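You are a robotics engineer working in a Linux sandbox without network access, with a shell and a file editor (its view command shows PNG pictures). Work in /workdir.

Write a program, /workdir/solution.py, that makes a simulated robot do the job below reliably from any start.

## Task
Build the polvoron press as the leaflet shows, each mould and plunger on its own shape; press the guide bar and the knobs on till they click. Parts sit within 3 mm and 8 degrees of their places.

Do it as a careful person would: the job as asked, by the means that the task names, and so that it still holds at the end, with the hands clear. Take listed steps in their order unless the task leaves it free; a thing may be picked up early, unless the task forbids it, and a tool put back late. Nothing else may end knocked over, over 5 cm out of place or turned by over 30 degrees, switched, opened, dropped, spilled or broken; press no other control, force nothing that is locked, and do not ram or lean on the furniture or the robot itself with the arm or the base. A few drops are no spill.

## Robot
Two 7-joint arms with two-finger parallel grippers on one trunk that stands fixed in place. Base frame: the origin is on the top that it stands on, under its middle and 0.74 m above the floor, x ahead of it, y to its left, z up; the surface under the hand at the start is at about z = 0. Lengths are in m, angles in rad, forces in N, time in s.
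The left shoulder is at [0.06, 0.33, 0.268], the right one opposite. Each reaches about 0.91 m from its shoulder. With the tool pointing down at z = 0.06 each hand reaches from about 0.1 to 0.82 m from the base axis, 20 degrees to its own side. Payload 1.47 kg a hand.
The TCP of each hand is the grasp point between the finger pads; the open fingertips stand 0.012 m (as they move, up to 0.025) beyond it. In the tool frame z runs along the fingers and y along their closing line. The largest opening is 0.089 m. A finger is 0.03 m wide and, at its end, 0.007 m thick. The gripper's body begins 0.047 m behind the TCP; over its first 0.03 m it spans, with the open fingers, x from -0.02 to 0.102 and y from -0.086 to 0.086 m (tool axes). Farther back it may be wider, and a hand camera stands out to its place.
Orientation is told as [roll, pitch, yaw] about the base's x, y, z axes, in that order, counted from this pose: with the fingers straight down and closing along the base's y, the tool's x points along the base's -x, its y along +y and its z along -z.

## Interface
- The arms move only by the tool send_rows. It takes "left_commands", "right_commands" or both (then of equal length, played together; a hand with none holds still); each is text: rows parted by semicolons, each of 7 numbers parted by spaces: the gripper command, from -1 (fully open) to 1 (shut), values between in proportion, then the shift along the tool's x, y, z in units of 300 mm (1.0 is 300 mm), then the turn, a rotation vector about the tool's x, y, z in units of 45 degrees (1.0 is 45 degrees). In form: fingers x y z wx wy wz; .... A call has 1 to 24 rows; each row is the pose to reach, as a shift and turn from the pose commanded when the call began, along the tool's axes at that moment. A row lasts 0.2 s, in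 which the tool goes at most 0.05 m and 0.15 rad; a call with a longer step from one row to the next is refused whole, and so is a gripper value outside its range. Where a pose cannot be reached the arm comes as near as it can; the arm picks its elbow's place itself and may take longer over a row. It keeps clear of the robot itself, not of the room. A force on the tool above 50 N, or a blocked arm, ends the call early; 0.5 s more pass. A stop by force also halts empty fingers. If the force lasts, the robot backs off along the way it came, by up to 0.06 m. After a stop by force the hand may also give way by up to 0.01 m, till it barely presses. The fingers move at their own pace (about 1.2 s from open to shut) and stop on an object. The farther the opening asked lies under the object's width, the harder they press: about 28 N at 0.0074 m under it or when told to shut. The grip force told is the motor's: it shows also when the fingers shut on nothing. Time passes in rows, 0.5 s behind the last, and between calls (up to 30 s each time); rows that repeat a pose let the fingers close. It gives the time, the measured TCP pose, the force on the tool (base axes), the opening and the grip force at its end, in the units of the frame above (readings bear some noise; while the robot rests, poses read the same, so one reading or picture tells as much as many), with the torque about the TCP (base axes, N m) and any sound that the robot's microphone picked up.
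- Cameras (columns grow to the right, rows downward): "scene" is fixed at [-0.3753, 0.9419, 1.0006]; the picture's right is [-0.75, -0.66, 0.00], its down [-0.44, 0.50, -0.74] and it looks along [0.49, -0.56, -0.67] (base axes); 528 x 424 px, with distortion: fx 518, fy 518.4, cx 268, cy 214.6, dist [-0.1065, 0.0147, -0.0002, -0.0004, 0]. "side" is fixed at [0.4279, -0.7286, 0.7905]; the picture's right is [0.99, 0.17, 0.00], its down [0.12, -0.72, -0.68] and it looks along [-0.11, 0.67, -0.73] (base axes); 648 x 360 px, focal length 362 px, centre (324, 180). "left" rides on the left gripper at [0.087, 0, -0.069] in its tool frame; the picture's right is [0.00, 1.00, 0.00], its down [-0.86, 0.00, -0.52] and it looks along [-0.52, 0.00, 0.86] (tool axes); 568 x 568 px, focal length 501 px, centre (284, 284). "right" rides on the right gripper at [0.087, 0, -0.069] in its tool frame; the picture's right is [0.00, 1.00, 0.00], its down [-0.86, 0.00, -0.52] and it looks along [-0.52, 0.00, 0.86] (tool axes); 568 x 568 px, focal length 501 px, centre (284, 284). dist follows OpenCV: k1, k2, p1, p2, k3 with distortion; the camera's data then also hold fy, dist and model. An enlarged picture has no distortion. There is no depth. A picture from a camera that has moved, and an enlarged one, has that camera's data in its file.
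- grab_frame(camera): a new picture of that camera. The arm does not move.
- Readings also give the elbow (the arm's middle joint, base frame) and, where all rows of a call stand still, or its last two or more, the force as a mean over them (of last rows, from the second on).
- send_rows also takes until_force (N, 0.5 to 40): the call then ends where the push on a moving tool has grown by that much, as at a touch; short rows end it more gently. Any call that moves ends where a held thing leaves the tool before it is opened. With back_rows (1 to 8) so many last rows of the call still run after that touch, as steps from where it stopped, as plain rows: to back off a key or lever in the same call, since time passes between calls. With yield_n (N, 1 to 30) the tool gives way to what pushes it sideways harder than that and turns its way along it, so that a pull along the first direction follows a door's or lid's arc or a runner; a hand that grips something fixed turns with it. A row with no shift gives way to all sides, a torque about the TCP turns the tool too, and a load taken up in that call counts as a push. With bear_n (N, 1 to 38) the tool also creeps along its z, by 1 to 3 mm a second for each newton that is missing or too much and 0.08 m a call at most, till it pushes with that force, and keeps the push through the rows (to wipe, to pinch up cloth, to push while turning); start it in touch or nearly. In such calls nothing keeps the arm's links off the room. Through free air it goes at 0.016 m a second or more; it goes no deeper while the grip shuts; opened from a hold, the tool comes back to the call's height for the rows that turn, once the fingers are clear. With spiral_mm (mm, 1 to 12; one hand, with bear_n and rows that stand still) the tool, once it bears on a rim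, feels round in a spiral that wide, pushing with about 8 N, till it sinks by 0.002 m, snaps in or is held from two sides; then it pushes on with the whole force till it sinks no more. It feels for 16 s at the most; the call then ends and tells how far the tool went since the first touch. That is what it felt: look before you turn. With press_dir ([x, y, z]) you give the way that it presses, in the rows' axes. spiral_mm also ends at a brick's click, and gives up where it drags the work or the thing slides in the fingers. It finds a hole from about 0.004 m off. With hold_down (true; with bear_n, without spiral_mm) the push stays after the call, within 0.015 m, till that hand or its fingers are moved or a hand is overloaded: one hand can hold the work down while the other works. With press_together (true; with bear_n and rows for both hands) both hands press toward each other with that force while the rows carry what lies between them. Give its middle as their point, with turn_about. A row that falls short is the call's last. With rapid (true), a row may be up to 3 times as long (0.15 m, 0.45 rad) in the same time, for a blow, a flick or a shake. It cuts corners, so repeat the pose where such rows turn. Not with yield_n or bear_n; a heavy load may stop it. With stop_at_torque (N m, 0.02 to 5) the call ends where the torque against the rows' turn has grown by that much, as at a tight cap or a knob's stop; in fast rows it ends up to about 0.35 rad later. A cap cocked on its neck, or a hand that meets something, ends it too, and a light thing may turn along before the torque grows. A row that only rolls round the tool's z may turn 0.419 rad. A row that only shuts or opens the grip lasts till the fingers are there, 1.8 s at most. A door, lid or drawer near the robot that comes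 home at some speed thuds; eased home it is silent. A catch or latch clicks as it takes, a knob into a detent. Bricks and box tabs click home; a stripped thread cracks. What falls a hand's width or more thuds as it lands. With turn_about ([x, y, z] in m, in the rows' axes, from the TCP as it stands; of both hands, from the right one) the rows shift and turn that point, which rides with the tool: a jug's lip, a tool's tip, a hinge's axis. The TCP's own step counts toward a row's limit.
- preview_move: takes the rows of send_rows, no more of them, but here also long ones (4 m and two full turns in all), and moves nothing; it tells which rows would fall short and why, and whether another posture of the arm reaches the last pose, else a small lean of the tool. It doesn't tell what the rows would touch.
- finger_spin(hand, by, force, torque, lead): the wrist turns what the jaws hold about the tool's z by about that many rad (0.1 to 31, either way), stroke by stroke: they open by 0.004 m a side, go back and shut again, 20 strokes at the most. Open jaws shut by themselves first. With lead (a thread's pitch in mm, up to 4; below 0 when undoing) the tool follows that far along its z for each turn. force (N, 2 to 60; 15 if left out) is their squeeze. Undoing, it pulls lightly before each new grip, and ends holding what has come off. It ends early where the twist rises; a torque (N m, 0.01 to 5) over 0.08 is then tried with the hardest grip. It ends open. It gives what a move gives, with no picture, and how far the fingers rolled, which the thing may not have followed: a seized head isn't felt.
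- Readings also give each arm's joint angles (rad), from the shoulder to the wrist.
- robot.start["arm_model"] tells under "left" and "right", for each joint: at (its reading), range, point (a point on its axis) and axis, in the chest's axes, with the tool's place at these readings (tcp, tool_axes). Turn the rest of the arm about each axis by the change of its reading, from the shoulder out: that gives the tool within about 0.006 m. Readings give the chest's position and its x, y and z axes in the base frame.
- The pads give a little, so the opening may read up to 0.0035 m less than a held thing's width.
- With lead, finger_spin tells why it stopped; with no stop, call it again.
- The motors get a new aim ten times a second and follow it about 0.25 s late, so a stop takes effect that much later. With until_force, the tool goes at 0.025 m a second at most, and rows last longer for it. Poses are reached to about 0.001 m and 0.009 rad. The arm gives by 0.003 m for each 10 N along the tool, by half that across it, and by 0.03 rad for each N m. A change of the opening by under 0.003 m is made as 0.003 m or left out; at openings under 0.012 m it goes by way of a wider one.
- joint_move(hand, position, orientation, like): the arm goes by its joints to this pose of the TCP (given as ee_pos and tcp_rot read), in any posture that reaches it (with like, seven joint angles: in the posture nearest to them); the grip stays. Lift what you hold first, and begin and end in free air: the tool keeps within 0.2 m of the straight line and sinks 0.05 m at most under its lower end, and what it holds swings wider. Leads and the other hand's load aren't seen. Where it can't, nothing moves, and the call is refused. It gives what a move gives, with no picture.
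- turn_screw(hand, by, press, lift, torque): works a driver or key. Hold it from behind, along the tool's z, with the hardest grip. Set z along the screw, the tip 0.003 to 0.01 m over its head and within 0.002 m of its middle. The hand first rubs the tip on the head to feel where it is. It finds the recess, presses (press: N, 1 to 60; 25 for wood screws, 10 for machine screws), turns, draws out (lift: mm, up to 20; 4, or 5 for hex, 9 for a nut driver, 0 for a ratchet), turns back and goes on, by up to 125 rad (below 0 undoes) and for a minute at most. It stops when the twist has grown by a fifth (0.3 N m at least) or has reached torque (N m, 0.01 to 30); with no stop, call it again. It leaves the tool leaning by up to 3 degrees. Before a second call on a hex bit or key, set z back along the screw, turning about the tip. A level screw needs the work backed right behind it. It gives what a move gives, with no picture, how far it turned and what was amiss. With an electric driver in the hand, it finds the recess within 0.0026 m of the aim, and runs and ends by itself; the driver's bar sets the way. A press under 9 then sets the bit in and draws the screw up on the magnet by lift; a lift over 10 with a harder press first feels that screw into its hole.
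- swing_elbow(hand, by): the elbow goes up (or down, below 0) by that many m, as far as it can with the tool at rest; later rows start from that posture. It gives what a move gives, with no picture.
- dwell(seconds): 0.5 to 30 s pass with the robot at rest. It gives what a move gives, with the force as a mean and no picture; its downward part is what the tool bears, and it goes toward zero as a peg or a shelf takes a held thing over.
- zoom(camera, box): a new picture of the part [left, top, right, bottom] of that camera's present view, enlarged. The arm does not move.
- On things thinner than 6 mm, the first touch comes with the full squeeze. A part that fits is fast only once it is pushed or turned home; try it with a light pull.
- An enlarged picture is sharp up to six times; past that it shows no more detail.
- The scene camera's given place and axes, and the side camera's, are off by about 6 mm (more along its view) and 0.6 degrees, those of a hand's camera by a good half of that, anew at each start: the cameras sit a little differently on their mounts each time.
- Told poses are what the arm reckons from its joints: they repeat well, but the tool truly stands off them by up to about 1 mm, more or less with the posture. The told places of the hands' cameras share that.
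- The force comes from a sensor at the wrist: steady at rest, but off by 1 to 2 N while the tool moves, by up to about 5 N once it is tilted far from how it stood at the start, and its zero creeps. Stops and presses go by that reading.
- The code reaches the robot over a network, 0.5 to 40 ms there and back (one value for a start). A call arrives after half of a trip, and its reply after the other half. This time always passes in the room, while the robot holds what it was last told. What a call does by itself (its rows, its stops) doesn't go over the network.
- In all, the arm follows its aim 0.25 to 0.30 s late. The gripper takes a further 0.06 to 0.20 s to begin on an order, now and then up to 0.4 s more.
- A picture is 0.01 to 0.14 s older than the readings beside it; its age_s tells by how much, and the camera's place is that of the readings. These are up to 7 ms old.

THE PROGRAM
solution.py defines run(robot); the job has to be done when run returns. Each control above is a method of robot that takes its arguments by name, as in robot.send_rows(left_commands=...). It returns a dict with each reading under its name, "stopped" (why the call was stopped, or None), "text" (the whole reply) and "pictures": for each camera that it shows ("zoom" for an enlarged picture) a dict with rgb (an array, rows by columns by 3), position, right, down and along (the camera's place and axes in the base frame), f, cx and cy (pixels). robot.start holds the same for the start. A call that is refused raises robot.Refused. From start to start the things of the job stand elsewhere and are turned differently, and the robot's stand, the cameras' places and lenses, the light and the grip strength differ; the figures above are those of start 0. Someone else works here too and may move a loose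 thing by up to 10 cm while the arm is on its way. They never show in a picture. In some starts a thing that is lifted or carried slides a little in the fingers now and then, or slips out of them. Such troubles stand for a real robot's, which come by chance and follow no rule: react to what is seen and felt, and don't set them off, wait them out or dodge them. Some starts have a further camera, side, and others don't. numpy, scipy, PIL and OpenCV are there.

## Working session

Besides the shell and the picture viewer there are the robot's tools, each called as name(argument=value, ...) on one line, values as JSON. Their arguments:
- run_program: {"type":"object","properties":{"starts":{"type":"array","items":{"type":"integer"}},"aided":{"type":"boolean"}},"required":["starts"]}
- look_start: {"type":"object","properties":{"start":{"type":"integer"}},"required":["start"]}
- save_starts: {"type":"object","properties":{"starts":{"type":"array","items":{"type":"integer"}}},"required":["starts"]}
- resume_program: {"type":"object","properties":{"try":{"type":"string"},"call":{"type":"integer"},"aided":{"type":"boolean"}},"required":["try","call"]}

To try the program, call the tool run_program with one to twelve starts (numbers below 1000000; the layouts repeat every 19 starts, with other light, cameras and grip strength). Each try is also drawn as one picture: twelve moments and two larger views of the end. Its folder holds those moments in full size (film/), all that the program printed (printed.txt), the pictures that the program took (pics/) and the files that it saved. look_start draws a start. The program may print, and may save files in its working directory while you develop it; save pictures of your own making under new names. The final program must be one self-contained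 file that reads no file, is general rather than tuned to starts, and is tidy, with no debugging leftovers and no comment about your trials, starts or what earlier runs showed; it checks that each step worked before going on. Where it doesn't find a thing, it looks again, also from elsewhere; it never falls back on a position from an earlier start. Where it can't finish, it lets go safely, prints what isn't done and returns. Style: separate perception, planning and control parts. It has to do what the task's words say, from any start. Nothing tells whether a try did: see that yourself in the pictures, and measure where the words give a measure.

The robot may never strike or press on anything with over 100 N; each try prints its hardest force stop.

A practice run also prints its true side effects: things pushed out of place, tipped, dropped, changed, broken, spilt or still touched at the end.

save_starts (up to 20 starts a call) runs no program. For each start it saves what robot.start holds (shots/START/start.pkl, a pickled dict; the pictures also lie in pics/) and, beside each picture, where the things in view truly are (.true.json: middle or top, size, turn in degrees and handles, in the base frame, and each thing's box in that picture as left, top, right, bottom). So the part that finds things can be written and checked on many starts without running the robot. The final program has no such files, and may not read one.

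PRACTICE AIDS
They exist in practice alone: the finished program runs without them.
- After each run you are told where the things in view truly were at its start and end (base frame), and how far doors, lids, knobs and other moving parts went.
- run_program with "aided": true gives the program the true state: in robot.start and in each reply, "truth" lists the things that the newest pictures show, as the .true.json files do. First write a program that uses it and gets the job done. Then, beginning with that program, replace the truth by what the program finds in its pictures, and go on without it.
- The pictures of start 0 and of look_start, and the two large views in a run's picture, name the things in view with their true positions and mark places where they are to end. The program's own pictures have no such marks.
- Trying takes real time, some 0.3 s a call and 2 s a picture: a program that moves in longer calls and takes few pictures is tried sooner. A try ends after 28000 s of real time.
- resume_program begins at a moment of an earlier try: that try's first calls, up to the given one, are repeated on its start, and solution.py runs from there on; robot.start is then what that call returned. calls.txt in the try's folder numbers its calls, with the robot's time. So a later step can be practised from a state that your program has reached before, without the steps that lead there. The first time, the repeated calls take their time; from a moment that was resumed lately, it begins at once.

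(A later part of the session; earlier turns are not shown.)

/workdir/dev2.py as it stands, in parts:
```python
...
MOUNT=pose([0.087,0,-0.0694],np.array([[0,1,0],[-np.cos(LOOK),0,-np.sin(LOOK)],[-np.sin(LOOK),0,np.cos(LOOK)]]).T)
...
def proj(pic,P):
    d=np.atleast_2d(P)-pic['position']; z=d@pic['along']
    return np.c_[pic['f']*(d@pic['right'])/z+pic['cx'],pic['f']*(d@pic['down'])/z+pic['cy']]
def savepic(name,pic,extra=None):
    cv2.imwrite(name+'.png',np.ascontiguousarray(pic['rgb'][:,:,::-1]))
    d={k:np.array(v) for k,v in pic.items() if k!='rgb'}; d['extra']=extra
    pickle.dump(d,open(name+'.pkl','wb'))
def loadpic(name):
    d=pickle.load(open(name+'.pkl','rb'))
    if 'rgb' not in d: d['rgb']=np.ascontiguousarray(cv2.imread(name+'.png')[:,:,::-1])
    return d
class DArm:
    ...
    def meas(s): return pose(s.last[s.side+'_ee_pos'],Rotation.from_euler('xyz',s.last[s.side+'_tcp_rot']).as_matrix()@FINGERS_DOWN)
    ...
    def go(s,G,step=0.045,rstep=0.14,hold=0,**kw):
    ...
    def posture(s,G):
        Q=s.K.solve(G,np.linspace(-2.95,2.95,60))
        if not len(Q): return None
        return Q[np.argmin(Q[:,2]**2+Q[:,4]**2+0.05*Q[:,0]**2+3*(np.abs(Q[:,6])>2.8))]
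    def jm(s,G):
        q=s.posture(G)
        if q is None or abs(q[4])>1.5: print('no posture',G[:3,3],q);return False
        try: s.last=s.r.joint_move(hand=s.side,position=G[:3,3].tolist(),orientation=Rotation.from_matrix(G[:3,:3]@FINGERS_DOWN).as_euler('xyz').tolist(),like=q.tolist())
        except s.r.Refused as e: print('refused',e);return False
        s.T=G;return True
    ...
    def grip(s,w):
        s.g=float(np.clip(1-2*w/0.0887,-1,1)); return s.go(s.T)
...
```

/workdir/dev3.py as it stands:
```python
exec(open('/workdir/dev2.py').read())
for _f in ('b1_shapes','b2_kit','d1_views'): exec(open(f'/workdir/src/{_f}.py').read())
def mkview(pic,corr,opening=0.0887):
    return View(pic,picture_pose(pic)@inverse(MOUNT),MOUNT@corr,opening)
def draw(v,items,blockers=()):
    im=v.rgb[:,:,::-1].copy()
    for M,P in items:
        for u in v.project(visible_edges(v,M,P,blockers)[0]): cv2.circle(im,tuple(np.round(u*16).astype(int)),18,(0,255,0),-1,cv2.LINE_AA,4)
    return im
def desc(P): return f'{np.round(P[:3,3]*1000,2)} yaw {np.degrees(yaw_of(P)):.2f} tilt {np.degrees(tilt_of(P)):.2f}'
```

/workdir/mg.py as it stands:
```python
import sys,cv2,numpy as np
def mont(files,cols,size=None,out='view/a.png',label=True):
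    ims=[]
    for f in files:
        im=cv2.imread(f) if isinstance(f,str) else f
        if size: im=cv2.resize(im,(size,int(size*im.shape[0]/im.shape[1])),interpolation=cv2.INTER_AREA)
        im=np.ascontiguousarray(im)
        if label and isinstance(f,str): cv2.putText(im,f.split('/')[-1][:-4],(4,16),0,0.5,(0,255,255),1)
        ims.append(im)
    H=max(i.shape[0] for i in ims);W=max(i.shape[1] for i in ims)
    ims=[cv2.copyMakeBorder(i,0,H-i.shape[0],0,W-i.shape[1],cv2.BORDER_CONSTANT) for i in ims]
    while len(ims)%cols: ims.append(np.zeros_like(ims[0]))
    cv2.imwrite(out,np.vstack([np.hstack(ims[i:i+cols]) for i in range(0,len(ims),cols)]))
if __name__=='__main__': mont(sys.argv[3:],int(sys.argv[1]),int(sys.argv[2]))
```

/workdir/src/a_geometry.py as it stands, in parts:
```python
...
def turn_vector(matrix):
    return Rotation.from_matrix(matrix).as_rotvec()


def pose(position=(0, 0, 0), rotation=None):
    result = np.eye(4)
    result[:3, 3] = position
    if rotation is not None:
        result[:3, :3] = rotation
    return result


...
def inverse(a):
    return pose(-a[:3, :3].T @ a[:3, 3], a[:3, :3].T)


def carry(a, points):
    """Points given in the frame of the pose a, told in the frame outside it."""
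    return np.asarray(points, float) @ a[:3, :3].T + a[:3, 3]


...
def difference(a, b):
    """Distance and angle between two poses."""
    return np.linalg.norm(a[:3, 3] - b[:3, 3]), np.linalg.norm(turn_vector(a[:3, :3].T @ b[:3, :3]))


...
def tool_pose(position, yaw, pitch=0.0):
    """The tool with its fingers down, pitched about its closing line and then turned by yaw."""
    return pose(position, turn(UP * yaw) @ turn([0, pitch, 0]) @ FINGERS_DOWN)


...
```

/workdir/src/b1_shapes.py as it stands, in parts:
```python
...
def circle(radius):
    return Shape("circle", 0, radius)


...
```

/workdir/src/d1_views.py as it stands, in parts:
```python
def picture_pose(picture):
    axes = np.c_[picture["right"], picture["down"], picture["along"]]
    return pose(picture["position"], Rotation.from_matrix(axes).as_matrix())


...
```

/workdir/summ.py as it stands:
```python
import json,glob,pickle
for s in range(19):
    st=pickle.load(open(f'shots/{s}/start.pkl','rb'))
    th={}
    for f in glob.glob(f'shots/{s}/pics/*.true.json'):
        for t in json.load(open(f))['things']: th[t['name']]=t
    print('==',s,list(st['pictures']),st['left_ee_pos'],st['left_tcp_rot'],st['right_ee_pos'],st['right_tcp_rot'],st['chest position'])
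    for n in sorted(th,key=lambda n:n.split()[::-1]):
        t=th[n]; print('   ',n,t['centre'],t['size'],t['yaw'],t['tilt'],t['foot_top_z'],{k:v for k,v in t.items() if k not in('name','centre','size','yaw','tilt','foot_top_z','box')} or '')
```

```bash
cd /workdir; cat > t4.py <<'E'
exec(open('/workdir/dev3.py').read())
import glob
for s in range(19):
    st=pickle.load(open(f'shots/{s}/start.pkl','rb'))
    out=[]
    for side in('left','right'):
        T=pose(st[side+'_ee_pos'],Rotation.from_euler('xyz',st[side+'_tcp_rot']).as_matrix()@FINGERS_DOWN)
        p=st['pictures'][side];m=inverse(T)@picture_pose(p)
        out.append(f"{m[:3,3]*1000} {1000*turn_vector(MOUNT[:3,:3].T@m[:3,:3])} f{p['f']:.1f} {p['rgb'].shape[0]}")
    print(s,*out, np.round(st['pictures']['scene']['position'],2), 'side' in st['pictures'])
print(st.keys()); print(st['pictures']['scene'].keys())
E
python3 t4.py; python3 summ.py | head -60
```

```text
0 [ 87.5   0.1 -69.4] [ 0.093  1.508 -2.161] f501.4 568 [ 87.3  -0.6 -69.8] [-0.49   1.837 -1.578] f501.4 568 [-0.38  0.94  1.  ] True
1 [ 85.999   0.544 -69.6  ] [ 0.506 -0.846  0.806] f501.4 568 [ 86.599   0.473 -69.6  ] [-0.661 -0.508  0.411] f501.4 568 [-0.1   0.26  1.  ] True
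2 [ 86.96    0.135 -69.674] [0.26  0.605 0.47 ] f501.4 568 [ 87.2   0.  -69.9] [-1.244  0.305 -0.557] f501.4 568 [-0.16  0.51  0.84] True
3 [ 87.4   0.7 -69.5] [-0.85 -1.13 -1.37] f501.4 568 [ 87.34    0.214 -69.825] [-1.325 -1.365 -0.023] f501.4 568 [-0.16 -0.1   1.09] True
4 [ 86.899   0.774 -69.6  ] [ 0.316 -0.009  0.386] f501.4 568 [ 86.8   0.3 -68.7] [-0.576  2.248  0.02 ] f501.4 568 [-0.64  0.99  0.85] True
5 [ 85.962  -0.428 -69.372] [ 1.065 -1.061  1.212] f501.4 568 [ 86.04    0.286 -69.828] [-0.02  -0.802 -0.783] f501.4 568 [-0.2   0.45  0.92] True
6 [ 87.5    -0.025 -69.3  ] [ 0.145 -1.084  1.712] f501.4 568 [ 87.06   -0.59  -69.876] [ 0.341 -0.691  1.556] f501.4 568 [-0.1   0.84  1.27] True
7 [ 86.      0.272 -69.5  ] [-0.439 -0.434  1.451] f501.4 568 [ 86.699   0.534 -69.901] [-0.35   0.154  2.322] f501.4 568 [-0.3   1.28  0.82] True
8 [ 86.7    -0.312 -69.5  ] [-1.521  1.428 -0.779] f501.4 568 [ 86.3  -0.3 -69.8] [-0.936  1.792 -0.47 ] f501.4 568 [ 0.35 -0.97  0.74] True
9 [ 85.961  -0.239 -69.572] [ 0.344 -1.15  -0.131] f501.4 568 [ 86.121   0.63  -69.946] [ 0.595 -1.99  -0.296] f501.4 568 [-0.1   0.33  1.01] True
10 [ 86.7     0.412 -69.399] [ 0.948 -0.253  0.996] f501.4 568 [ 87.099   0.574 -69.4  ] [ 1.979 -0.018  0.784] f501.4 568 [ 0.61 -0.98  0.82] True
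11 [ 87.   -0.7 -69.4] [-1.656  0.279 -0.414] f501.4 568 [ 86.601  -0.527 -69.8  ] [-0.351 -1.632  0.198] f501.4 568 [ 0.25 -1.08  0.73] True
12 [ 87.3  -0.3 -69.5] [-0.49   0.962  0.746] f501.4 568 [ 87.   -0.5 -69.6] [-0.884  0.55   0.381] f501.4 568 [0.57 0.43 1.07] True
13 [ 87.439   0.1   -69.425] [0.065 1.623 0.778] f501.4 568 [ 87.101  -0.613 -69.8  ] [-0.216  1.346 -0.764] f501.4 568 [ 0.03 -0.07  1.13] True
14 [ 86.301   0.17  -69.4  ] [-0.356 -0.616 -0.477] f501.4 568 [ 86.6   0.4 -69.8] [-0.164 -0.311 -1.006] f501.4 568 [-0.09  0.73  0.76] True
15 [ 86.152   1.079 -69.227] [-2.595 -1.626  0.442] f501.4 568 [ 86.8   0.8 -69.7] [-2.325 -2.487  1.197] f501.4 568 [-0.1  -0.02  0.78] True
16 [ 87.201  -0.426 -69.4  ] [-1.835 -0.643 -0.825] f501.4 568 [ 85.201  -0.43  -68.1  ] [-1.963 -1.107 -1.104] f501.4 568 [-0.1  -0.02  0.78] True
17 [ 87.   -0.6 -69.3] [-1.879  0.684  0.027] f501.4 568 [ 86.5    -0.639 -69.699] [-0.936  1.206  0.188] f501.4 568 [-0.34  0.44  0.88] True
18 [ 86.363   0.7   -68.573] [ 0.258 -1.264 -1.423] f501.4 568 [ 87.4   0.1 -69.6] [-0.215 -0.783 -1.666] f501.4 568 [ 0.32 -0.96  0.69] True
dict_keys(['stopped', 'text', 'time_s', 'left_ee_pos', 'left_tcp_rot', 'left_force', 'left_ft_torque', 'left_width', 'left_grasp_force', 'left_joint angles', 'left_elbow', 'right_ee_pos', 'right_tcp_rot', 'right_force', 'right_ft_torque', 'right_width', 'right_grasp_force', 'right_joint angles', 'right_elbow', 'chest position', 'chest axes', 'pictures', 'arm_model'])
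dict_keys(['position', 'right', 'down', 'along', 'f', 'cx', 'cy', 'fy', 'dist', 'model', 'age_s', 'rgb'])
== 0 ['scene', 'right', 'left', 'side'] [0.3644, 0.5269, 0.3224] [0.0, 0.0, 0.0] [0.4556, 0.082, 0.2489] [0.0, 0.0, 0.0] [-0.0, 0.0001, 0.2679]
    press bed [0.337, 0.013, 0.055] [0.314, 0.1, 0.109] 14.0 0 [0.0, 0.109] 
    blue knob [0.221, 0.424, 0.014] [0.024, 0.024, 0.019] -46.0 0 [0.004, 0.023] 
    green knob [0.299, 0.388, 0.014] [0.024, 0.024, 0.019] -90.0 0 [0.004, 0.023] 
    purple knob [0.355, 0.388, 0.014] [0.024, 0.024, 0.019] -90.0 0 [0.004, 0.023] 
    red knob [0.411, 0.388, 0.014] [0.024, 0.024, 0.019] -90.0 0 [0.004, 0.023] 
    yellow knob [0.467, 0.388, 0.014] [0.024, 0.024, 0.019] -90.0 0 [0.004, 0.023] 
    oval mould [0.447, 0.314, 0.016] [0.032, 0.048, 0.024] 64.0 0 [0.004, 0.028] 
    round mould [0.433, 0.235, 0.016] [0.038, 0.038, 0.024] -144.0 0 [0.004, 0.028] 
    six-sided mould [0.269, 0.298, 0.016] [0.037, 0.041, 0.024] 40.0 0 [0.004, 0.028] 
    square mould [0.256, 0.207, 0.016] [0.035, 0.035, 0.024] -175.0 0 [0.004, 0.028] 
    triangular mould [0.344, 0.225, 0.016] [0.042, 0.038, 0.024] -13.0 0 [0.004, 0.028] 
    oval plunger [0.13, -0.206, 0.039] [0.025, 0.041, 0.078] 77.0 0 [0.0, 0.078] 
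    round plunger [0.364, -0.173, 0.039] [0.031, 0.031, 0.078] -155.0 0 [0.0, 0.078] 
    six-sided plunger [0.327, -0.275, 0.043] [0.03, 0.034, 0.078] -12.0 0 [0.004, 0.082] 
    square plunger [0.463, -0.141, 0.039] [0.028, 0.028, 0.078] -43.0 0 [0.0, 0.078] 
    triangular plunger [0.44, -0.214, 0.043] [0.035, 0.031, 0.078] 87.0 0 [0.004, 0.082] 
== 1 ['scene', 'right', 'left', 'side'] [0.3661, 0.1394, 0.306] [0.0, 0.0, 0.004] [0.3995, -0.2333, 0.2951] [0.0, 0.0, 0.002] [-0.0001, 0.0, 0.268]
    press bed [0.348, -0.128, 0.055] [0.314, 0.1, 0.109] -9.0 0 [0.0, 0.109] 
    blue knob [0.256, 0.213, 0.014] [0.024, 0.024, 0.019] -147.0 0 [0.004, 0.023] 
    green knob [0.299, 0.238, 0.014] [0.024, 0.024, 0.019] -90.0 0 [0.004, 0.023] 
    purple knob [0.355, 0.238, 0.014] [0.024, 0.024, 0.019] -90.0 0 [0.004, 0.023] 
    red knob [0.411, 0.238, 0.014] [0.024, 0.024, 0.019] -90.0 0 [0.004, 0.023] 
    yellow knob [0.467, 0.238, 0.014] [0.024, 0.024, 0.019] -90.0 0 [0.004, 0.023] 
    oval mould [0.376, 0.01, 0.012] [0.032, 0.048, 0.024] -105.0 0 [0.0, 0.024] 
    round mould [0.491, 0.143, 0.016] [0.038, 0.038, 0.024] 74.0 0 [0.004, 0.028] 
    six-sided mould [0.31, 0.067, 0.016] [0.037, 0.041, 0.024] 88.0 0 [0.004, 0.028] 
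    square mould [0.228, 0.071, 0.016] [0.035, 0.035, 0.024] 168.0 0 [0.004, 0.028] 
    triangular mould [0.242, -0.007, 0.012] [0.042, 0.038, 0.024] -44.0 0 [0.0, 0.024] 
    oval plunger [0.234, -0.493, 0.043] [0.025, 0.041, 0.078] 53.0 0 [0.004, 0.082] 
    round plunger [0.493, -0.455, 0.043] [0.031, 0.031, 0.078] -31.0 0 [0.004, 0.082] 
    six-sided plunger [0.212, -0.295, 0.039] [0.03, 0.034, 0.078] -68.0 0 [0.0, 0.078] 
    square plunger [0.471, -0.339, 0.043] [0.028, 0.028, 0.078] -27.0 0 [0.004, 0.082] 
    triangular plunger [0.338, -0.475, 0.043] [0.035, 0.031, 0.078] 78.0 0 [0.004, 0.082] 
== 2 ['scene', 'right', 'left', 'side'] [0.3861, 0.2559, 0.3233] [-0.002, -0.002, 0.002] [0.4356, -0.1565, 0.2644] [0.0, 0.0, 0.0] [-0.0, 0.0001, 0.268]
    press bed [0.342, -0.103, 0.055] [0.314, 0.1, 0.109] -92.0 0 [0.0, 0.109] 
    blue knob [0.097, 0.2, 0.01] [0.024, 0.024, 0.019] 47.0 0 [0.0, 0.019] 
    green knob [0.299, 0.288, 0.014] [0.024, 0.024, 0.019] -90.0 0 [0.004, 0.023] 
    purple knob [0.355, 0.288, 0.014] [0.024, 0.024, 0.019] -90.0 0 [0.004, 0.023] 
    red knob [0.411, 0.288, 0.014] [0.024, 0.024, 0.019] -90.0 0 [0.004, 0.023] 
    yellow knob [0.467, 0.288, 0.014] [0.024, 0.024, 0.019] -90.0 0 [0.004, 0.023] 
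    oval mould [0.355, 0.208, 0.016] [0.032, 0.048, 0.024] -53.0 0 [0.004, 0.028] 
    round mould [0.478, 0.128, 0.016] [0.038, 0.038, 0.024] 59.0 0 [0.004, 0.028] 
    six-sided mould [0.239, 0.197, 0.016] [0.037, 0.041, 0.024] -124.0 0 [0.004, 0.028] 
    square mould [0.216, 0.055, 0.012] [0.035, 0.035, 0.024] 26.0 0 [0.0, 0.024] 
    triangular mould [0.34, 0.107, 0.016] [0.042, 0.038, 0.024] 77.0 0 [0.004, 0.028] 
    oval plunger [0.175, -0.299, 0.039] [0.025, 0.041, 0.078] 155.0 0 [0.0, 0.078] 
    round plunger [0.46, -0.42, 0.043] [0.031, 0.031, 0.078] -105.0 0 [0.004, 0.082] 
    six-sided plunger [0.394, -0.326, 0.043] [0.03, 0.034, 0.078] 67.0 0 [0.004, 0.082] 
    square plunger [0.483, -0.244, 0.039] [0.028, 0.028, 0.078] -161.0 0 [0.0, 0.078] 
    triangular plunger [0.244, -0.436, 0.043] [0.035, 0.031, 0.078] 16.0 0 [0.004, 0.082] 
== 3 ['scene', 'right', 'left', 'side'] [0.3998, 0.2324, 0.2885] [0.0, 0.0, 0.0] [0.4219, -0.1899, 0.2686] [0.002, 0.002, 0.002] [-0.0002, -0.0001, 0.2678]
    press bed [0.315, -0.142, 0.055] [0.314, 0.1, 0.109] -12.0 0 [0.0, 0.109] 
    blue knob [0.132, 0.16, 0.01] [0.024, 0.024, 0.019] 36.0 0 [0.0, 0.019] 
    green knob [0.299, 0.288, 0.014] [0.024, 0.024, 0.019] -90.0 0 [0.004, 0.023] 
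    purple knob [0.355, 0.288, 0.014] [0.024, 0.024, 0.019] -90.0 0 [0.004, 0.023] 
    red knob [0.411, 0.288, 0.014] [0.024, 0.024, 0.019] -90.0 0 [0.004, 0.023] 
    yellow knob [0.467, 0.288, 0.014] [0.024, 0.024, 0.019] -90.0 0 [0.004, 0.023] 
    oval mould [0.48, 0.191, 0.016] [0.032, 0.048, 0.024] -94.0 0 [0.004, 0.028] 
    round mould [0.226, 0.035, 0.012] [0.038, 0.038, 0.024] 172.0 0 [0.0, 0.024] Traceback (most recent call last):
  File "/workdir/summ.py", line 9, in <module>
    t=th[n]; print('   ',n,t['centre'],t['size'],t['yaw'],t['tilt'],t['foot_top_z'],{k:v for k,v in t.items() if k not in('name','centre','size','yaw','tilt','foot_top_z','box')} or '')
             ~~~~~^^^^^^^^^^^^^^^^^^^^^^^^^^^^^^^^^^^^^^^^^^^^^^^^^^^^^^^^^^^^^^^^^^^^^^^^^^^^^^^^^^^^^^^^^^^^^^^^^^^^^^^^^^^^^^^^^^^^^^^^^^^^^^^^^^^^^^^^^^^^^^^^^^^^^^^^^^^^^^^^^^^^^^^
BrokenPipeError: [Errno 32] Broken pipe
```

```bash
cd /workdir; cat > solution.py <<'E'
exec(open('/workdir/dev3.py').read())
def run(robot):
    R=DArm(robot,'right');p=robot.start['pictures']['side'];C=picture_pose(p)
    at=C[:3,3]+0.62*C[:3,2]
    r,d,a=C[:3,0],C[:3,1],C[:3,2]
    R.go(tool_pose([0.36,-0.3,0.3],0))
    for j,(x,w) in enumerate([(r,0.0887),(r,0.03),(-a,0.03),(-a,0.0887),(-a,0.05),(-a,0.012),(-a,0.0)]):
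        G=pose(at+0.06*d,np.c_[x,np.cross(d,x),d])
        if j in(0,2):
            print(R.posture(G))
            if not R.jm(G): R.go(G)
        R.grip(w);R.last=robot.dwell(seconds=0.5)
        h=85 if j else 150
        z=robot.zoom(camera='side',box=[324-h,180-h,324+h,180+h])['pictures']['zoom']
        savepic(f'p{j}',z,dict(T=R.meas(),w=R.last['right_width']))
        print(j,difference(R.meas(),G),R.last['right_width'])
E
```

```text
(no output)
```

run_program(starts=[0], aided=true)

```text
start 0: the program ran to its end; ended at 27 s after 24 calls; force stops 0; side effects: none; picture: runs/007_start0/film.png
truly, at the start (base frame, m): press bed middle [0.337, 0.013, 0.055], turned 14.0 degrees; round mould middle [0.433, 0.235, 0.016], turned -144.0 degrees; round plunger middle [0.364, -0.173, 0.039], turned -155.0 degrees; square mould middle [0.256, 0.207, 0.016], turned -175.0 degrees; square plunger middle [0.463, -0.141, 0.039], turned -43.0 degrees; oval mould middle [0.447, 0.314, 0.016], turned 64.0 degrees; oval plunger middle [0.13, -0.206, 0.039], turned 77.0 degrees; triangular mould middle [0.344, 0.225, 0.016], turned -13.0 degrees; triangular plunger middle [0.44, -0.214, 0.043], turned 87.0 degrees; six-sided mould middle [0.269, 0.298, 0.016], turned 40.0 degrees; six-sided plunger middle [0.327, -0.275, 0.043], turned -12.0 degrees; red knob middle [0.411, 0.388, 0.014], turned -90.0 degrees; blue knob middle [0.221, 0.424, 0.014], turned -46.0 degrees; yellow knob middle [0.467, 0.388, 0.014], turned -90.0 degrees; green knob middle [0.299, 0.388, 0.014], turned -90.0 degrees; purple knob middle [0.355, 0.388, 0.014], turned -90.0 degrees
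truly, at the end (base frame, m): press bed middle [0.337, 0.013, 0.055], turned 14.0 degrees; round mould middle [0.433, 0.235, 0.016], turned -144.0 degrees; round plunger middle [0.364, -0.173, 0.039], turned -155.0 degrees; square mould middle [0.256, 0.207, 0.016], turned -175.0 degrees; square plunger middle [0.463, -0.141, 0.039], turned -43.0 degrees; oval mould middle [0.447, 0.314, 0.016], turned 64.0 degrees; oval plunger middle [0.13, -0.206, 0.039], turned 77.0 degrees; triangular mould middle [0.344, 0.225, 0.016], turned -13.0 degrees; triangular plunger middle [0.44, -0.214, 0.043], turned 87.0 degrees; six-sided mould middle [0.269, 0.298, 0.016], turned 40.0 degrees; six-sided plunger middle [0.327, -0.275, 0.043], turned -12.0 degrees; red knob middle [0.411, 0.388, 0.014], turned -90.0 degrees; blue knob middle [0.221, 0.424, 0.014], turned -46.0 degrees; yellow knob middle [0.467, 0.388, 0.014], turned -90.0 degrees; green knob middle [0.299, 0.388, 0.014], turned -90.0 degrees; purple knob middle [0.355, 0.388, 0.014], turned -90.0 degrees
[ 0.046 -0.586  0.367  2.512 -0.618  1.391  0.35 ]
0 (np.float64(0.0002154705793366727), np.float64(0.002493046999111356)) 0.0887
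1 (np.float64(0.0002078411696403773), np.float64(0.002493046999111356)) 0.0295
[ 0.122 -0.57   0.306  2.508 -0.646  1.415  1.95 ]
2 (np.float64(0.0003046777162496327), np.float64(0.0033859481313859817)) 0.0295
3 (np.float64(0.00034336751424051803), np.float64(0.0033859481313859817)) 0.0885
4 (np.float64(0.00034336751424051803), np.float64(0.0033859481313859817)) 0.0505
5 (np.float64(0.00041793735304888576), np.float64(0.0033859481313859817)) 0.0125
6 (np.float64(0.00041793735304888576), np.float64(0.0043359296420551665)) 0.0
```

```bash
cd /workdir; cat > t5.py <<'E'
exec(open('/workdir/dev3.py').read())
import mg
ims=[]
for j in (0,1,2,3,4,6):
    p=loadpic(f'runs/007_start0/p{j}');T=p['extra']['T'];im=p['rgb'][:,:,::-1].copy()
    im=(255*(im/255.)**0.6).astype(np.uint8)
    ax=0 if j<2 else 1
    R=range(-120,121,20)
    for a in R:
        for z in range(-200,41,20):
            P=np.zeros(3);P[ax]=a*MM;P[2]=z*MM
            u=proj(p,carry(T,P))[0]-0.5
            cv2.circle(im,tuple(np.round(u).astype(int)),1 if (a or z) else 3,(0,255,0) if a and z else (0,0,255),-1)
    ims.append(im);print(im.shape)
mg.mont(ims[:2],2,out='view/a.png');mg.mont(ims[2:],2,out='view/b.png')
E
python3 t5.py
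```

```text
(360, 648, 3)
(360, 648, 3)
(360, 648, 3)
(360, 648, 3)
(360, 648, 3)
(360, 648, 3)
```

View /workdir/view/a.png

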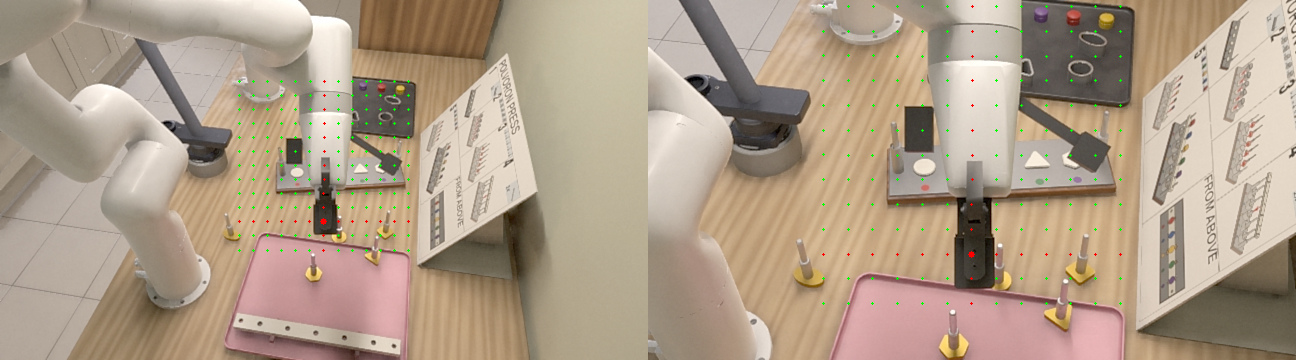

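View /workdir/view/b.png

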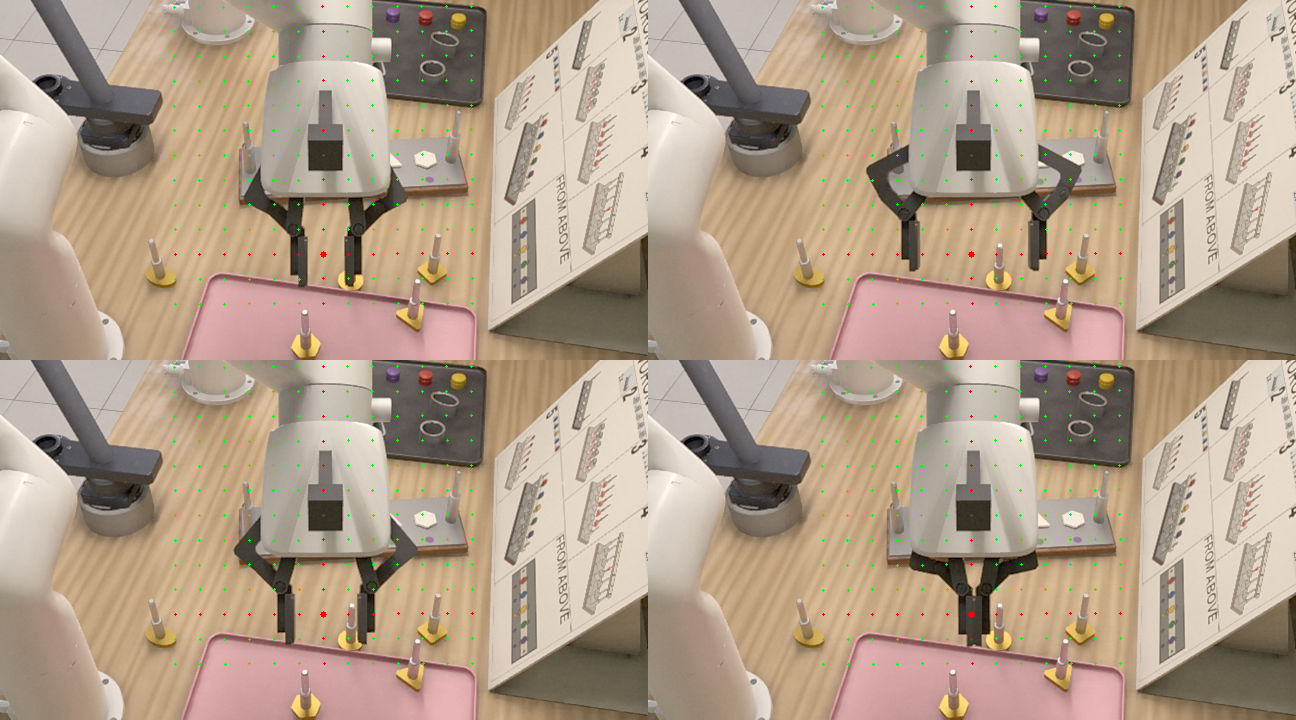

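```bash
cd /workdir; cat > t5.py <<'E'
exec(open('/workdir/dev3.py').read())
import mg
ims=[]
for j in (1,2,3,6):
    p=loadpic(f'runs/007_start0/p{j}');T=p['extra']['T'];im=p['rgb'][:,:,::-1].copy()
    im=(255*(im/255.)**0.5).astype(np.uint8)
    ax=0 if j<2 else 1
    a,z=np.meshgrid(np.arange(-100,120,1/3),np.arange(-160,40,1/3));P=np.zeros((*a.shape,3));P[...,ax]=a*MM;P[...,2]=z*MM
    u=(proj(p,carry(T,P.reshape(-1,3)))-0.5).reshape(*a.shape,2).astype(np.float32)
    o=cv2.remap(im,u,None,cv2.INTER_CUBIC)
    for a in range(-100,120,10):
        for z in range(-160,40,10):
            cv2.circle(o,((a+100)*3,(z+160)*3),1 if (a%50 or z%50) else 3,(0,255,0) if a and z else (0,0,255),-1)
    ims.append(o)
mg.mont(ims,2)
E
python3 t5.py
```

```text
(no output)
```

View /workdir/view/a.png

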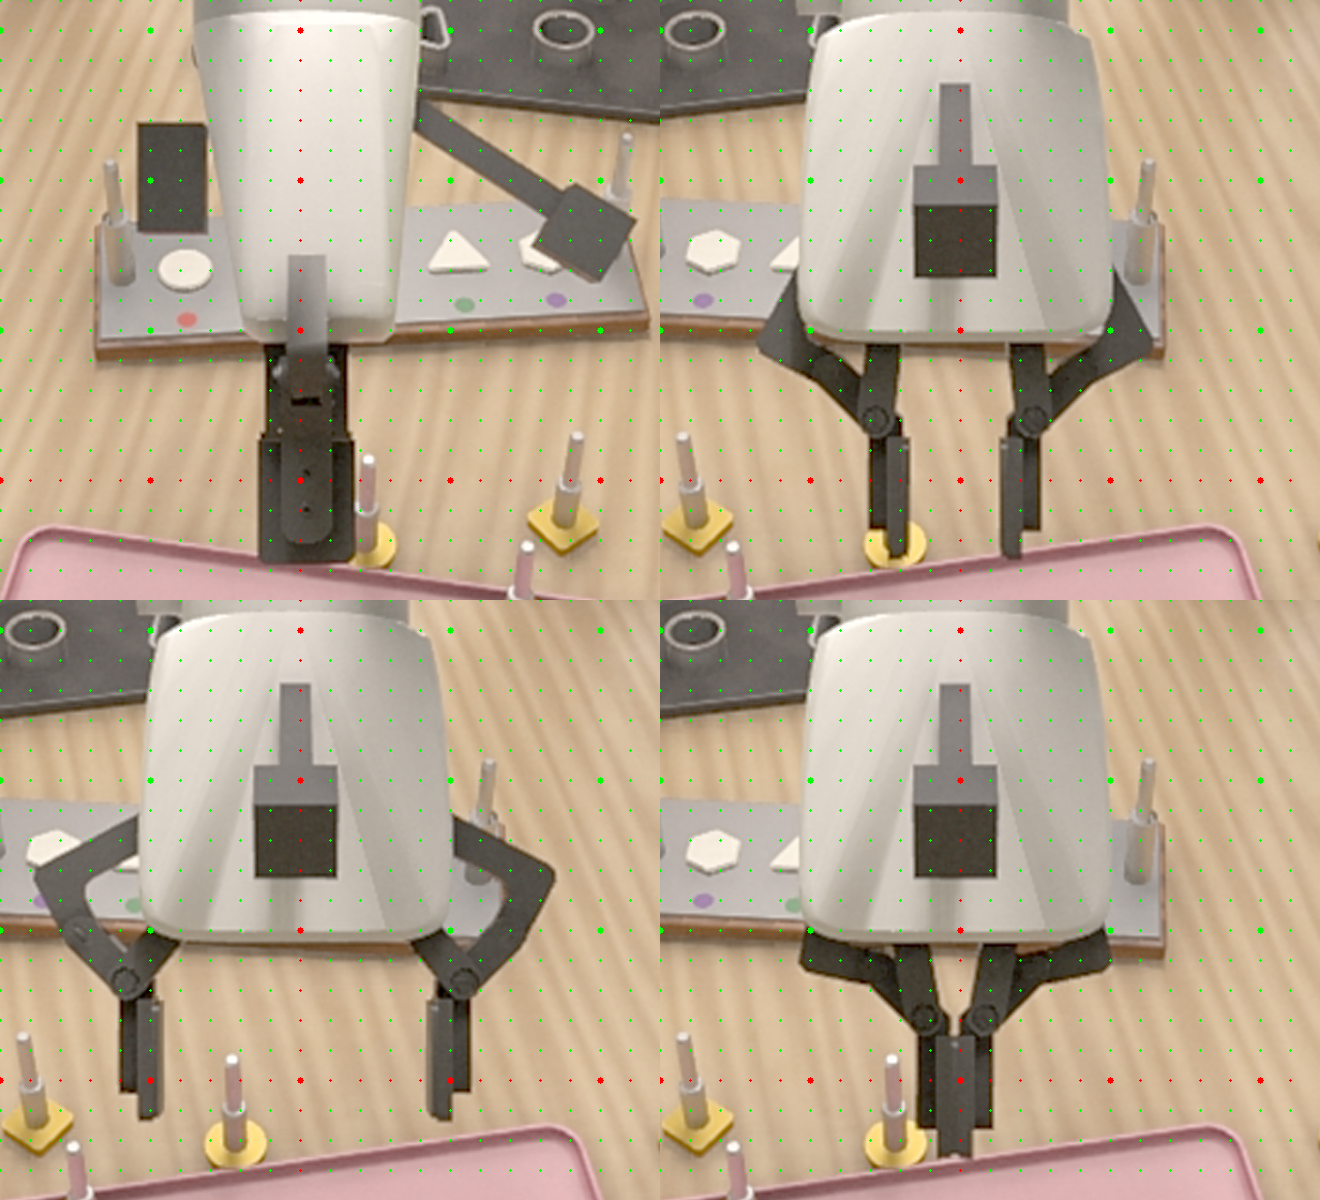

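```bash
cd /workdir; python3 - <<'E'
import pickle,json,glob,numpy as np
st=pickle.load(open('shots/0/start.pkl','rb'))
print(st['arm_model']['left']['range'])
names={}
for s in range(19):
    for f in glob.glob(f'shots/{s}/**/*.true.json',recursive=True):
        d=json.load(open(f))
        for t in (d if isinstance(d,list) else d.get('things',d)):
            names.setdefault(t['name'],{})[s]=t
for n,v in names.items():
    print(n,len(v))
for n in names:
    if not any(k in n for k in('mould','plunger','knob','bed')):
        for s,t in names[n].items(): print(n,s,t['centre'],t['size'],t['yaw'],t.get('tilt'))
E
ls runs/005_start0 | tr '\n' ' '; ls runs/00[234]_start0 | tr '\n' ' '
```

```text
[[-3.05433, 3.05433], [-2.02458, 2.05949], [-3.05433, 3.05433], [-0.05236, 3.15905], [-3.05433, 3.05433], [-1.65806, 3.10669], [-3.05433, 3.05433]]
press bed 19
round mould 19
round plunger 19
square mould 19
square plunger 19
oval mould 19
oval plunger 18
triangular mould 19
triangular plunger 19
six-sided mould 19
six-sided plunger 19
red knob 19
blue knob 19
yellow knob 19
green knob 19
purple knob 19
guide bar 1
guide bar 6 [0.404, -0.442, 0.019] [0.302, 0.026, 0.012] -175.0 0
bar0.pkl bar0.png bar0_z0.pkl bar0_z0.png bar0_z1.pkl bar0_z1.png bar0_z2.pkl bar0_z2.png bar0_z3.pkl bar0_z3.png bar1.pkl bar1.png bar1_z0.pkl bar1_z0.png bar1_z1.pkl bar1_z1.png bar1_z2.pkl bar1_z2.png bar1_z3.pkl bar1_z3.png bar2.pkl bar2.png bar2_z0.pkl bar2_z0.png bar2_z1.pkl bar2_z1.png bar2_z2.pkl bar2_z2.png bar2_z3.pkl bar2_z3.png bedl0.pkl bedl0.png bedl0_z0.pkl bedl0_z0.png bedl0_z1.pkl bedl0_z1.png bedl1.pkl bedl1.png bedl1_z0.pkl bedl1_z0.png bedl1_z1.pkl bedl1_z1.png bedl2.pkl bedl2.png bedl2_z0.pkl bedl2_z0.png bedl2_z1.pkl bedl2_z1.png bedl3.pkl bedl3.png bedl3_z0.pkl bedl3_z0.png bedl3_z1.pkl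 bedl3_z1.png bedl4.pkl bedl4.png bedl4_z0.pkl bedl4_z0.png bedl4_z1.pkl bedl4_z1.png bedl5.pkl bedl5.png bedl5_z0.pkl bedl5_z0.png bedl5_z1.pkl bedl5_z1.png bedl6.pkl bedl6.png bedl6_z0.pkl bedl6_z0.png bedl6_z1.pkl bedl6_z1.png bedl7.pkl bedl7.png bedl7_z0.pkl bedl7_z0.png bedl7_z1.pkl bedl7_z1.png bedl8.pkl bedl8.png bedl8_z0.pkl bedl8_z0.png bedl8_z1.pkl bedl8_z1.png bedr0.pkl bedr0.png bedr0_z0.pkl bedr0_z0.png bedr0_z1.pkl bedr0_z1.png bedr0_z2.pkl bedr0_z2.png bedr0_z3.pkl bedr0_z3.png bedr0_z4.pkl bedr0_z4.png bedr1.pkl bedr1.png bedr1_z0.pkl bedr1_z0.png bedr1_z1.pkl bedr1_z1.png bedr2.pkl bedr2.png bedr2_z0.pkl bedr2_z0.png bedr2_z1.pkl bedr2_z1.png bedr3.pkl bedr3.png bedr3_z0.pkl bedr3_z0.png bedr3_z1.pkl bedr3_z1.png bedr3_z2.pkl bedr3_z2.png bedr3_z3.pkl bedr3_z3.png bedr3_z4.pkl bedr3_z4.png bedr3_z5.pkl bedr3_z5.png bedr3_z6.pkl bedr3_z6.png bedr4.pkl bedr4.png bedr4_z0.pkl bedr4_z0.png bedr4_z1.pkl bedr4_z1.png bedr5.pkl bedr5.png bedr5_z0.pkl bedr5_z0.png bedr5_z1.pkl bedr5_z1.png bedr6.pkl bedr6.png bedr6_z0.pkl bedr6_z0.png bedr6_z1.pkl bedr6_z1.png bedr7.pkl bedr7.png bedr7_z0.pkl bedr7_z0.png bedr7_z1.pkl bedr7_z1.png bedr8.pkl bedr8.png bedr8_z0.pkl bedr8_z0.png bedr8_z1.pkl bedr8_z1.png bedr8_z2.pkl bedr8_z2.png bedr8_z3.pkl bedr8_z3.png bedr8_z4.pkl bedr8_z4.png bedr8_z5.pkl bedr8_z5.png bedr8_z6.pkl bedr8_z6.png calls.txt film film.png mo_oval0.pkl mo_oval0.png mo_oval0_z0.pkl mo_oval0_z0.png mo_oval1.pkl mo_oval1.png mo_oval1_z0.pkl mo_oval1_z0.png mo_oval2.pkl mo_oval2.png mo_oval2_z0.pkl mo_oval2_z0.png mo_red0.pkl mo_red0.png mo_red0_z0.pkl mo_red0_z0.png mo_red1.pkl mo_red1.png mo_red1_z0.pkl mo_red1_z0.png mo_red2.pkl mo_red2.png mo_red2_z0.pkl mo_red2_z0.png mo_round0.pkl mo_round0.png mo_round0_z0.pkl mo_round0_z0.png mo_round1.pkl mo_round1.png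 mo_round1_z0.pkl mo_round1_z0.png mo_round2.pkl mo_round2.png mo_round2_z0.pkl mo_round2_z0.png mo_six-sided0.pkl mo_six-sided0.png mo_six-sided0_z0.pkl mo_six-sided0_z0.png mo_six-sided1.pkl mo_six-sided1.png mo_six-sided1_z0.pkl mo_six-sided1_z0.png mo_six-sided2.pkl mo_six-sided2.png mo_six-sided2_z0.pkl mo_six-sided2_z0.png mo_square0.pkl mo_square0.png mo_square0_z0.pkl mo_square0_z0.png mo_square1.pkl mo_square1.png mo_square1_z0.pkl mo_square1_z0.png mo_square2.pkl mo_square2.png mo_square2_z0.pkl mo_square2_z0.png mo_triangular0.pkl mo_triangular0.png mo_triangular0_z0.pkl mo_triangular0_z0.png mo_triangular1.pkl mo_triangular1.png mo_triangular1_z0.pkl mo_triangular1_z0.png mo_triangular2.pkl mo_triangular2.png mo_triangular2_z0.pkl mo_triangular2_z0.png pics pl_oval0.pkl pl_oval0.png pl_oval0_z0.pkl pl_oval0_z0.png pl_oval1.pkl pl_oval1.png pl_oval1_z0.pkl pl_oval1_z0.png pl_round0.pkl pl_round0.png pl_round0_z0.pkl pl_round0_z0.png pl_round1.pkl pl_round1.png pl_round1_z0.pkl pl_round1_z0.png pl_round2.pkl pl_round2.png pl_round2_z0.pkl pl_round2_z0.png pl_six-sided0.pkl pl_six-sided0.png pl_six-sided0_z0.pkl pl_six-sided0_z0.png pl_six-sided1.pkl pl_six-sided1.png pl_six-sided1_z0.pkl pl_six-sided1_z0.png pl_six-sided2.pkl pl_six-sided2.png pl_six-sided2_z0.pkl pl_six-sided2_z0.png pl_square0.pkl pl_square0.png pl_square0_z0.pkl pl_square0_z0.png pl_square1.pkl pl_square1.png pl_square1_z0.pkl pl_square1_z0.png pl_square2.pkl pl_square2.png pl_square2_z0.pkl pl_square2_z0.png pl_triangular0.pkl pl_triangular0.png pl_triangular0_z0.pkl pl_triangular0_z0.png pl_triangular1.pkl pl_triangular1.png pl_triangular1_z0.pkl pl_triangular1_z0.png pl_triangular2.pkl pl_triangular2.png pl_triangular2_z0.pkl pl_triangular2_z0.png printed.txt solution.py runs/002_start0: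 calls.txt film film.png leaf.pkl leaf.png leaf0.pkl leaf0.png leaf1.pkl leaf1.png leaf2.pkl leaf2.png leaf3.pkl leaf3.png pics printed.txt solution.py  runs/003_start0: bar0.pkl bar0.png bar0_z0.pkl bar0_z0.png bar0_z1.pkl bar0_z1.png bar0_z2.pkl bar0_z2.png bar1.pkl bar1.png bar1_z0.pkl bar1_z0.png bar1_z1.pkl bar1_z1.png bar1_z2.pkl bar1_z2.png bedL0.pkl bedL0.png bedL1.pkl bedL1.png bedL2.pkl bedL2.png bedL3.pkl bedL3.png bedL4.pkl bedL4.png bedL5.pkl bedL5.png bedL6.pkl bedL6.png bedL7.pkl bedL7.png bedR0.pkl bedR0.png bedR0_z0.pkl bedR0_z0.png bedR0_z1.pkl bedR0_z1.png bedR0_z2.pkl bedR0_z2.png bedR0_z3.pkl bedR0_z3.png bedR0_z4.pkl bedR0_z4.png bedR1.pkl bedR1.png bedR2.pkl bedR2.png bedR2_z0.pkl bedR2_z0.png bedR2_z1.pkl bedR2_z1.png bedR2_z2.pkl bedR2_z2.png bedR2_z3.pkl bedR2_z3.png bedR2_z4.pkl bedR2_z4.png bedR3.pkl bedR3.png bedR3_z0.pkl bedR3_z0.png bedR3_z1.pkl bedR3_z1.png bedR3_z2.pkl bedR3_z2.png bedR3_z3.pkl bedR3_z3.png bedR3_z4.pkl bedR3_z4.png bedR3_z5.pkl bedR3_z5.png bedR3_z6.pkl bedR3_z6.png bedR4.pkl bedR4.png bedR5.pkl bedR5.png bedR5_z0.pkl bedR5_z0.png bedR5_z1.pkl bedR5_z1.png bedR5_z2.pkl bedR5_z2.png bedR5_z3.pkl bedR5_z3.png bedR5_z4.pkl bedR5_z4.png bedR6.pkl bedR6.png bedR7.pkl bedR7.png calls.txt film film.png mo_oval0.pkl mo_oval0.png mo_oval0_z0.pkl mo_oval0_z0.png mo_oval1.pkl mo_oval1.png mo_oval1_z0.pkl mo_oval1_z0.png mo_red0.pkl mo_red0.png mo_red0_z0.pkl mo_red0_z0.png mo_red1.pkl mo_red1.png mo_red1_z0.pkl mo_red1_z0.png mo_round0.pkl mo_round0.png mo_round0_z0.pkl mo_round0_z0.png mo_round1.pkl mo_round1.png mo_round1_z0.pkl mo_round1_z0.png mo_six-sided0.pkl mo_six-sided0.png mo_six-sided0_z0.pkl mo_six-sided0_z0.png mo_six-sided1.pkl mo_six-sided1.png mo_six-sided1_z0.pkl mo_six-sided1_z0.png mo_square0.pkl mo_square0.png mo_square0_z0.pkl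 mo_square0_z0.png mo_square1.pkl mo_square1.png mo_square1_z0.pkl mo_square1_z0.png mo_triangular0.pkl mo_triangular0.png mo_triangular0_z0.pkl mo_triangular0_z0.png mo_triangular1.pkl mo_triangular1.png mo_triangular1_z0.pkl mo_triangular1_z0.png pics pl_oval0.pkl pl_oval0.png pl_oval0_z0.pkl pl_oval0_z0.png pl_round0.pkl pl_round0.png pl_round0_z0.pkl pl_round0_z0.png pl_round1.pkl pl_round1.png pl_round1_z0.pkl pl_round1_z0.png pl_six-sided0.pkl pl_six-sided0.png pl_six-sided0_z0.pkl pl_six-sided0_z0.png pl_six-sided1.pkl pl_six-sided1.png pl_six-sided1_z0.pkl pl_six-sided1_z0.png pl_square0.pkl pl_square0.png pl_square0_z0.pkl pl_square0_z0.png pl_square1.pkl pl_square1.png pl_square1_z0.pkl pl_square1_z0.png pl_triangular0.pkl pl_triangular0.png pl_triangular0_z0.pkl pl_triangular0_z0.png pl_triangular1.pkl pl_triangular1.png pl_triangular1_z0.pkl pl_triangular1_z0.png printed.txt solution.py  runs/004_start0: calls.txt film film.png pics printed.txt solution.py 
```

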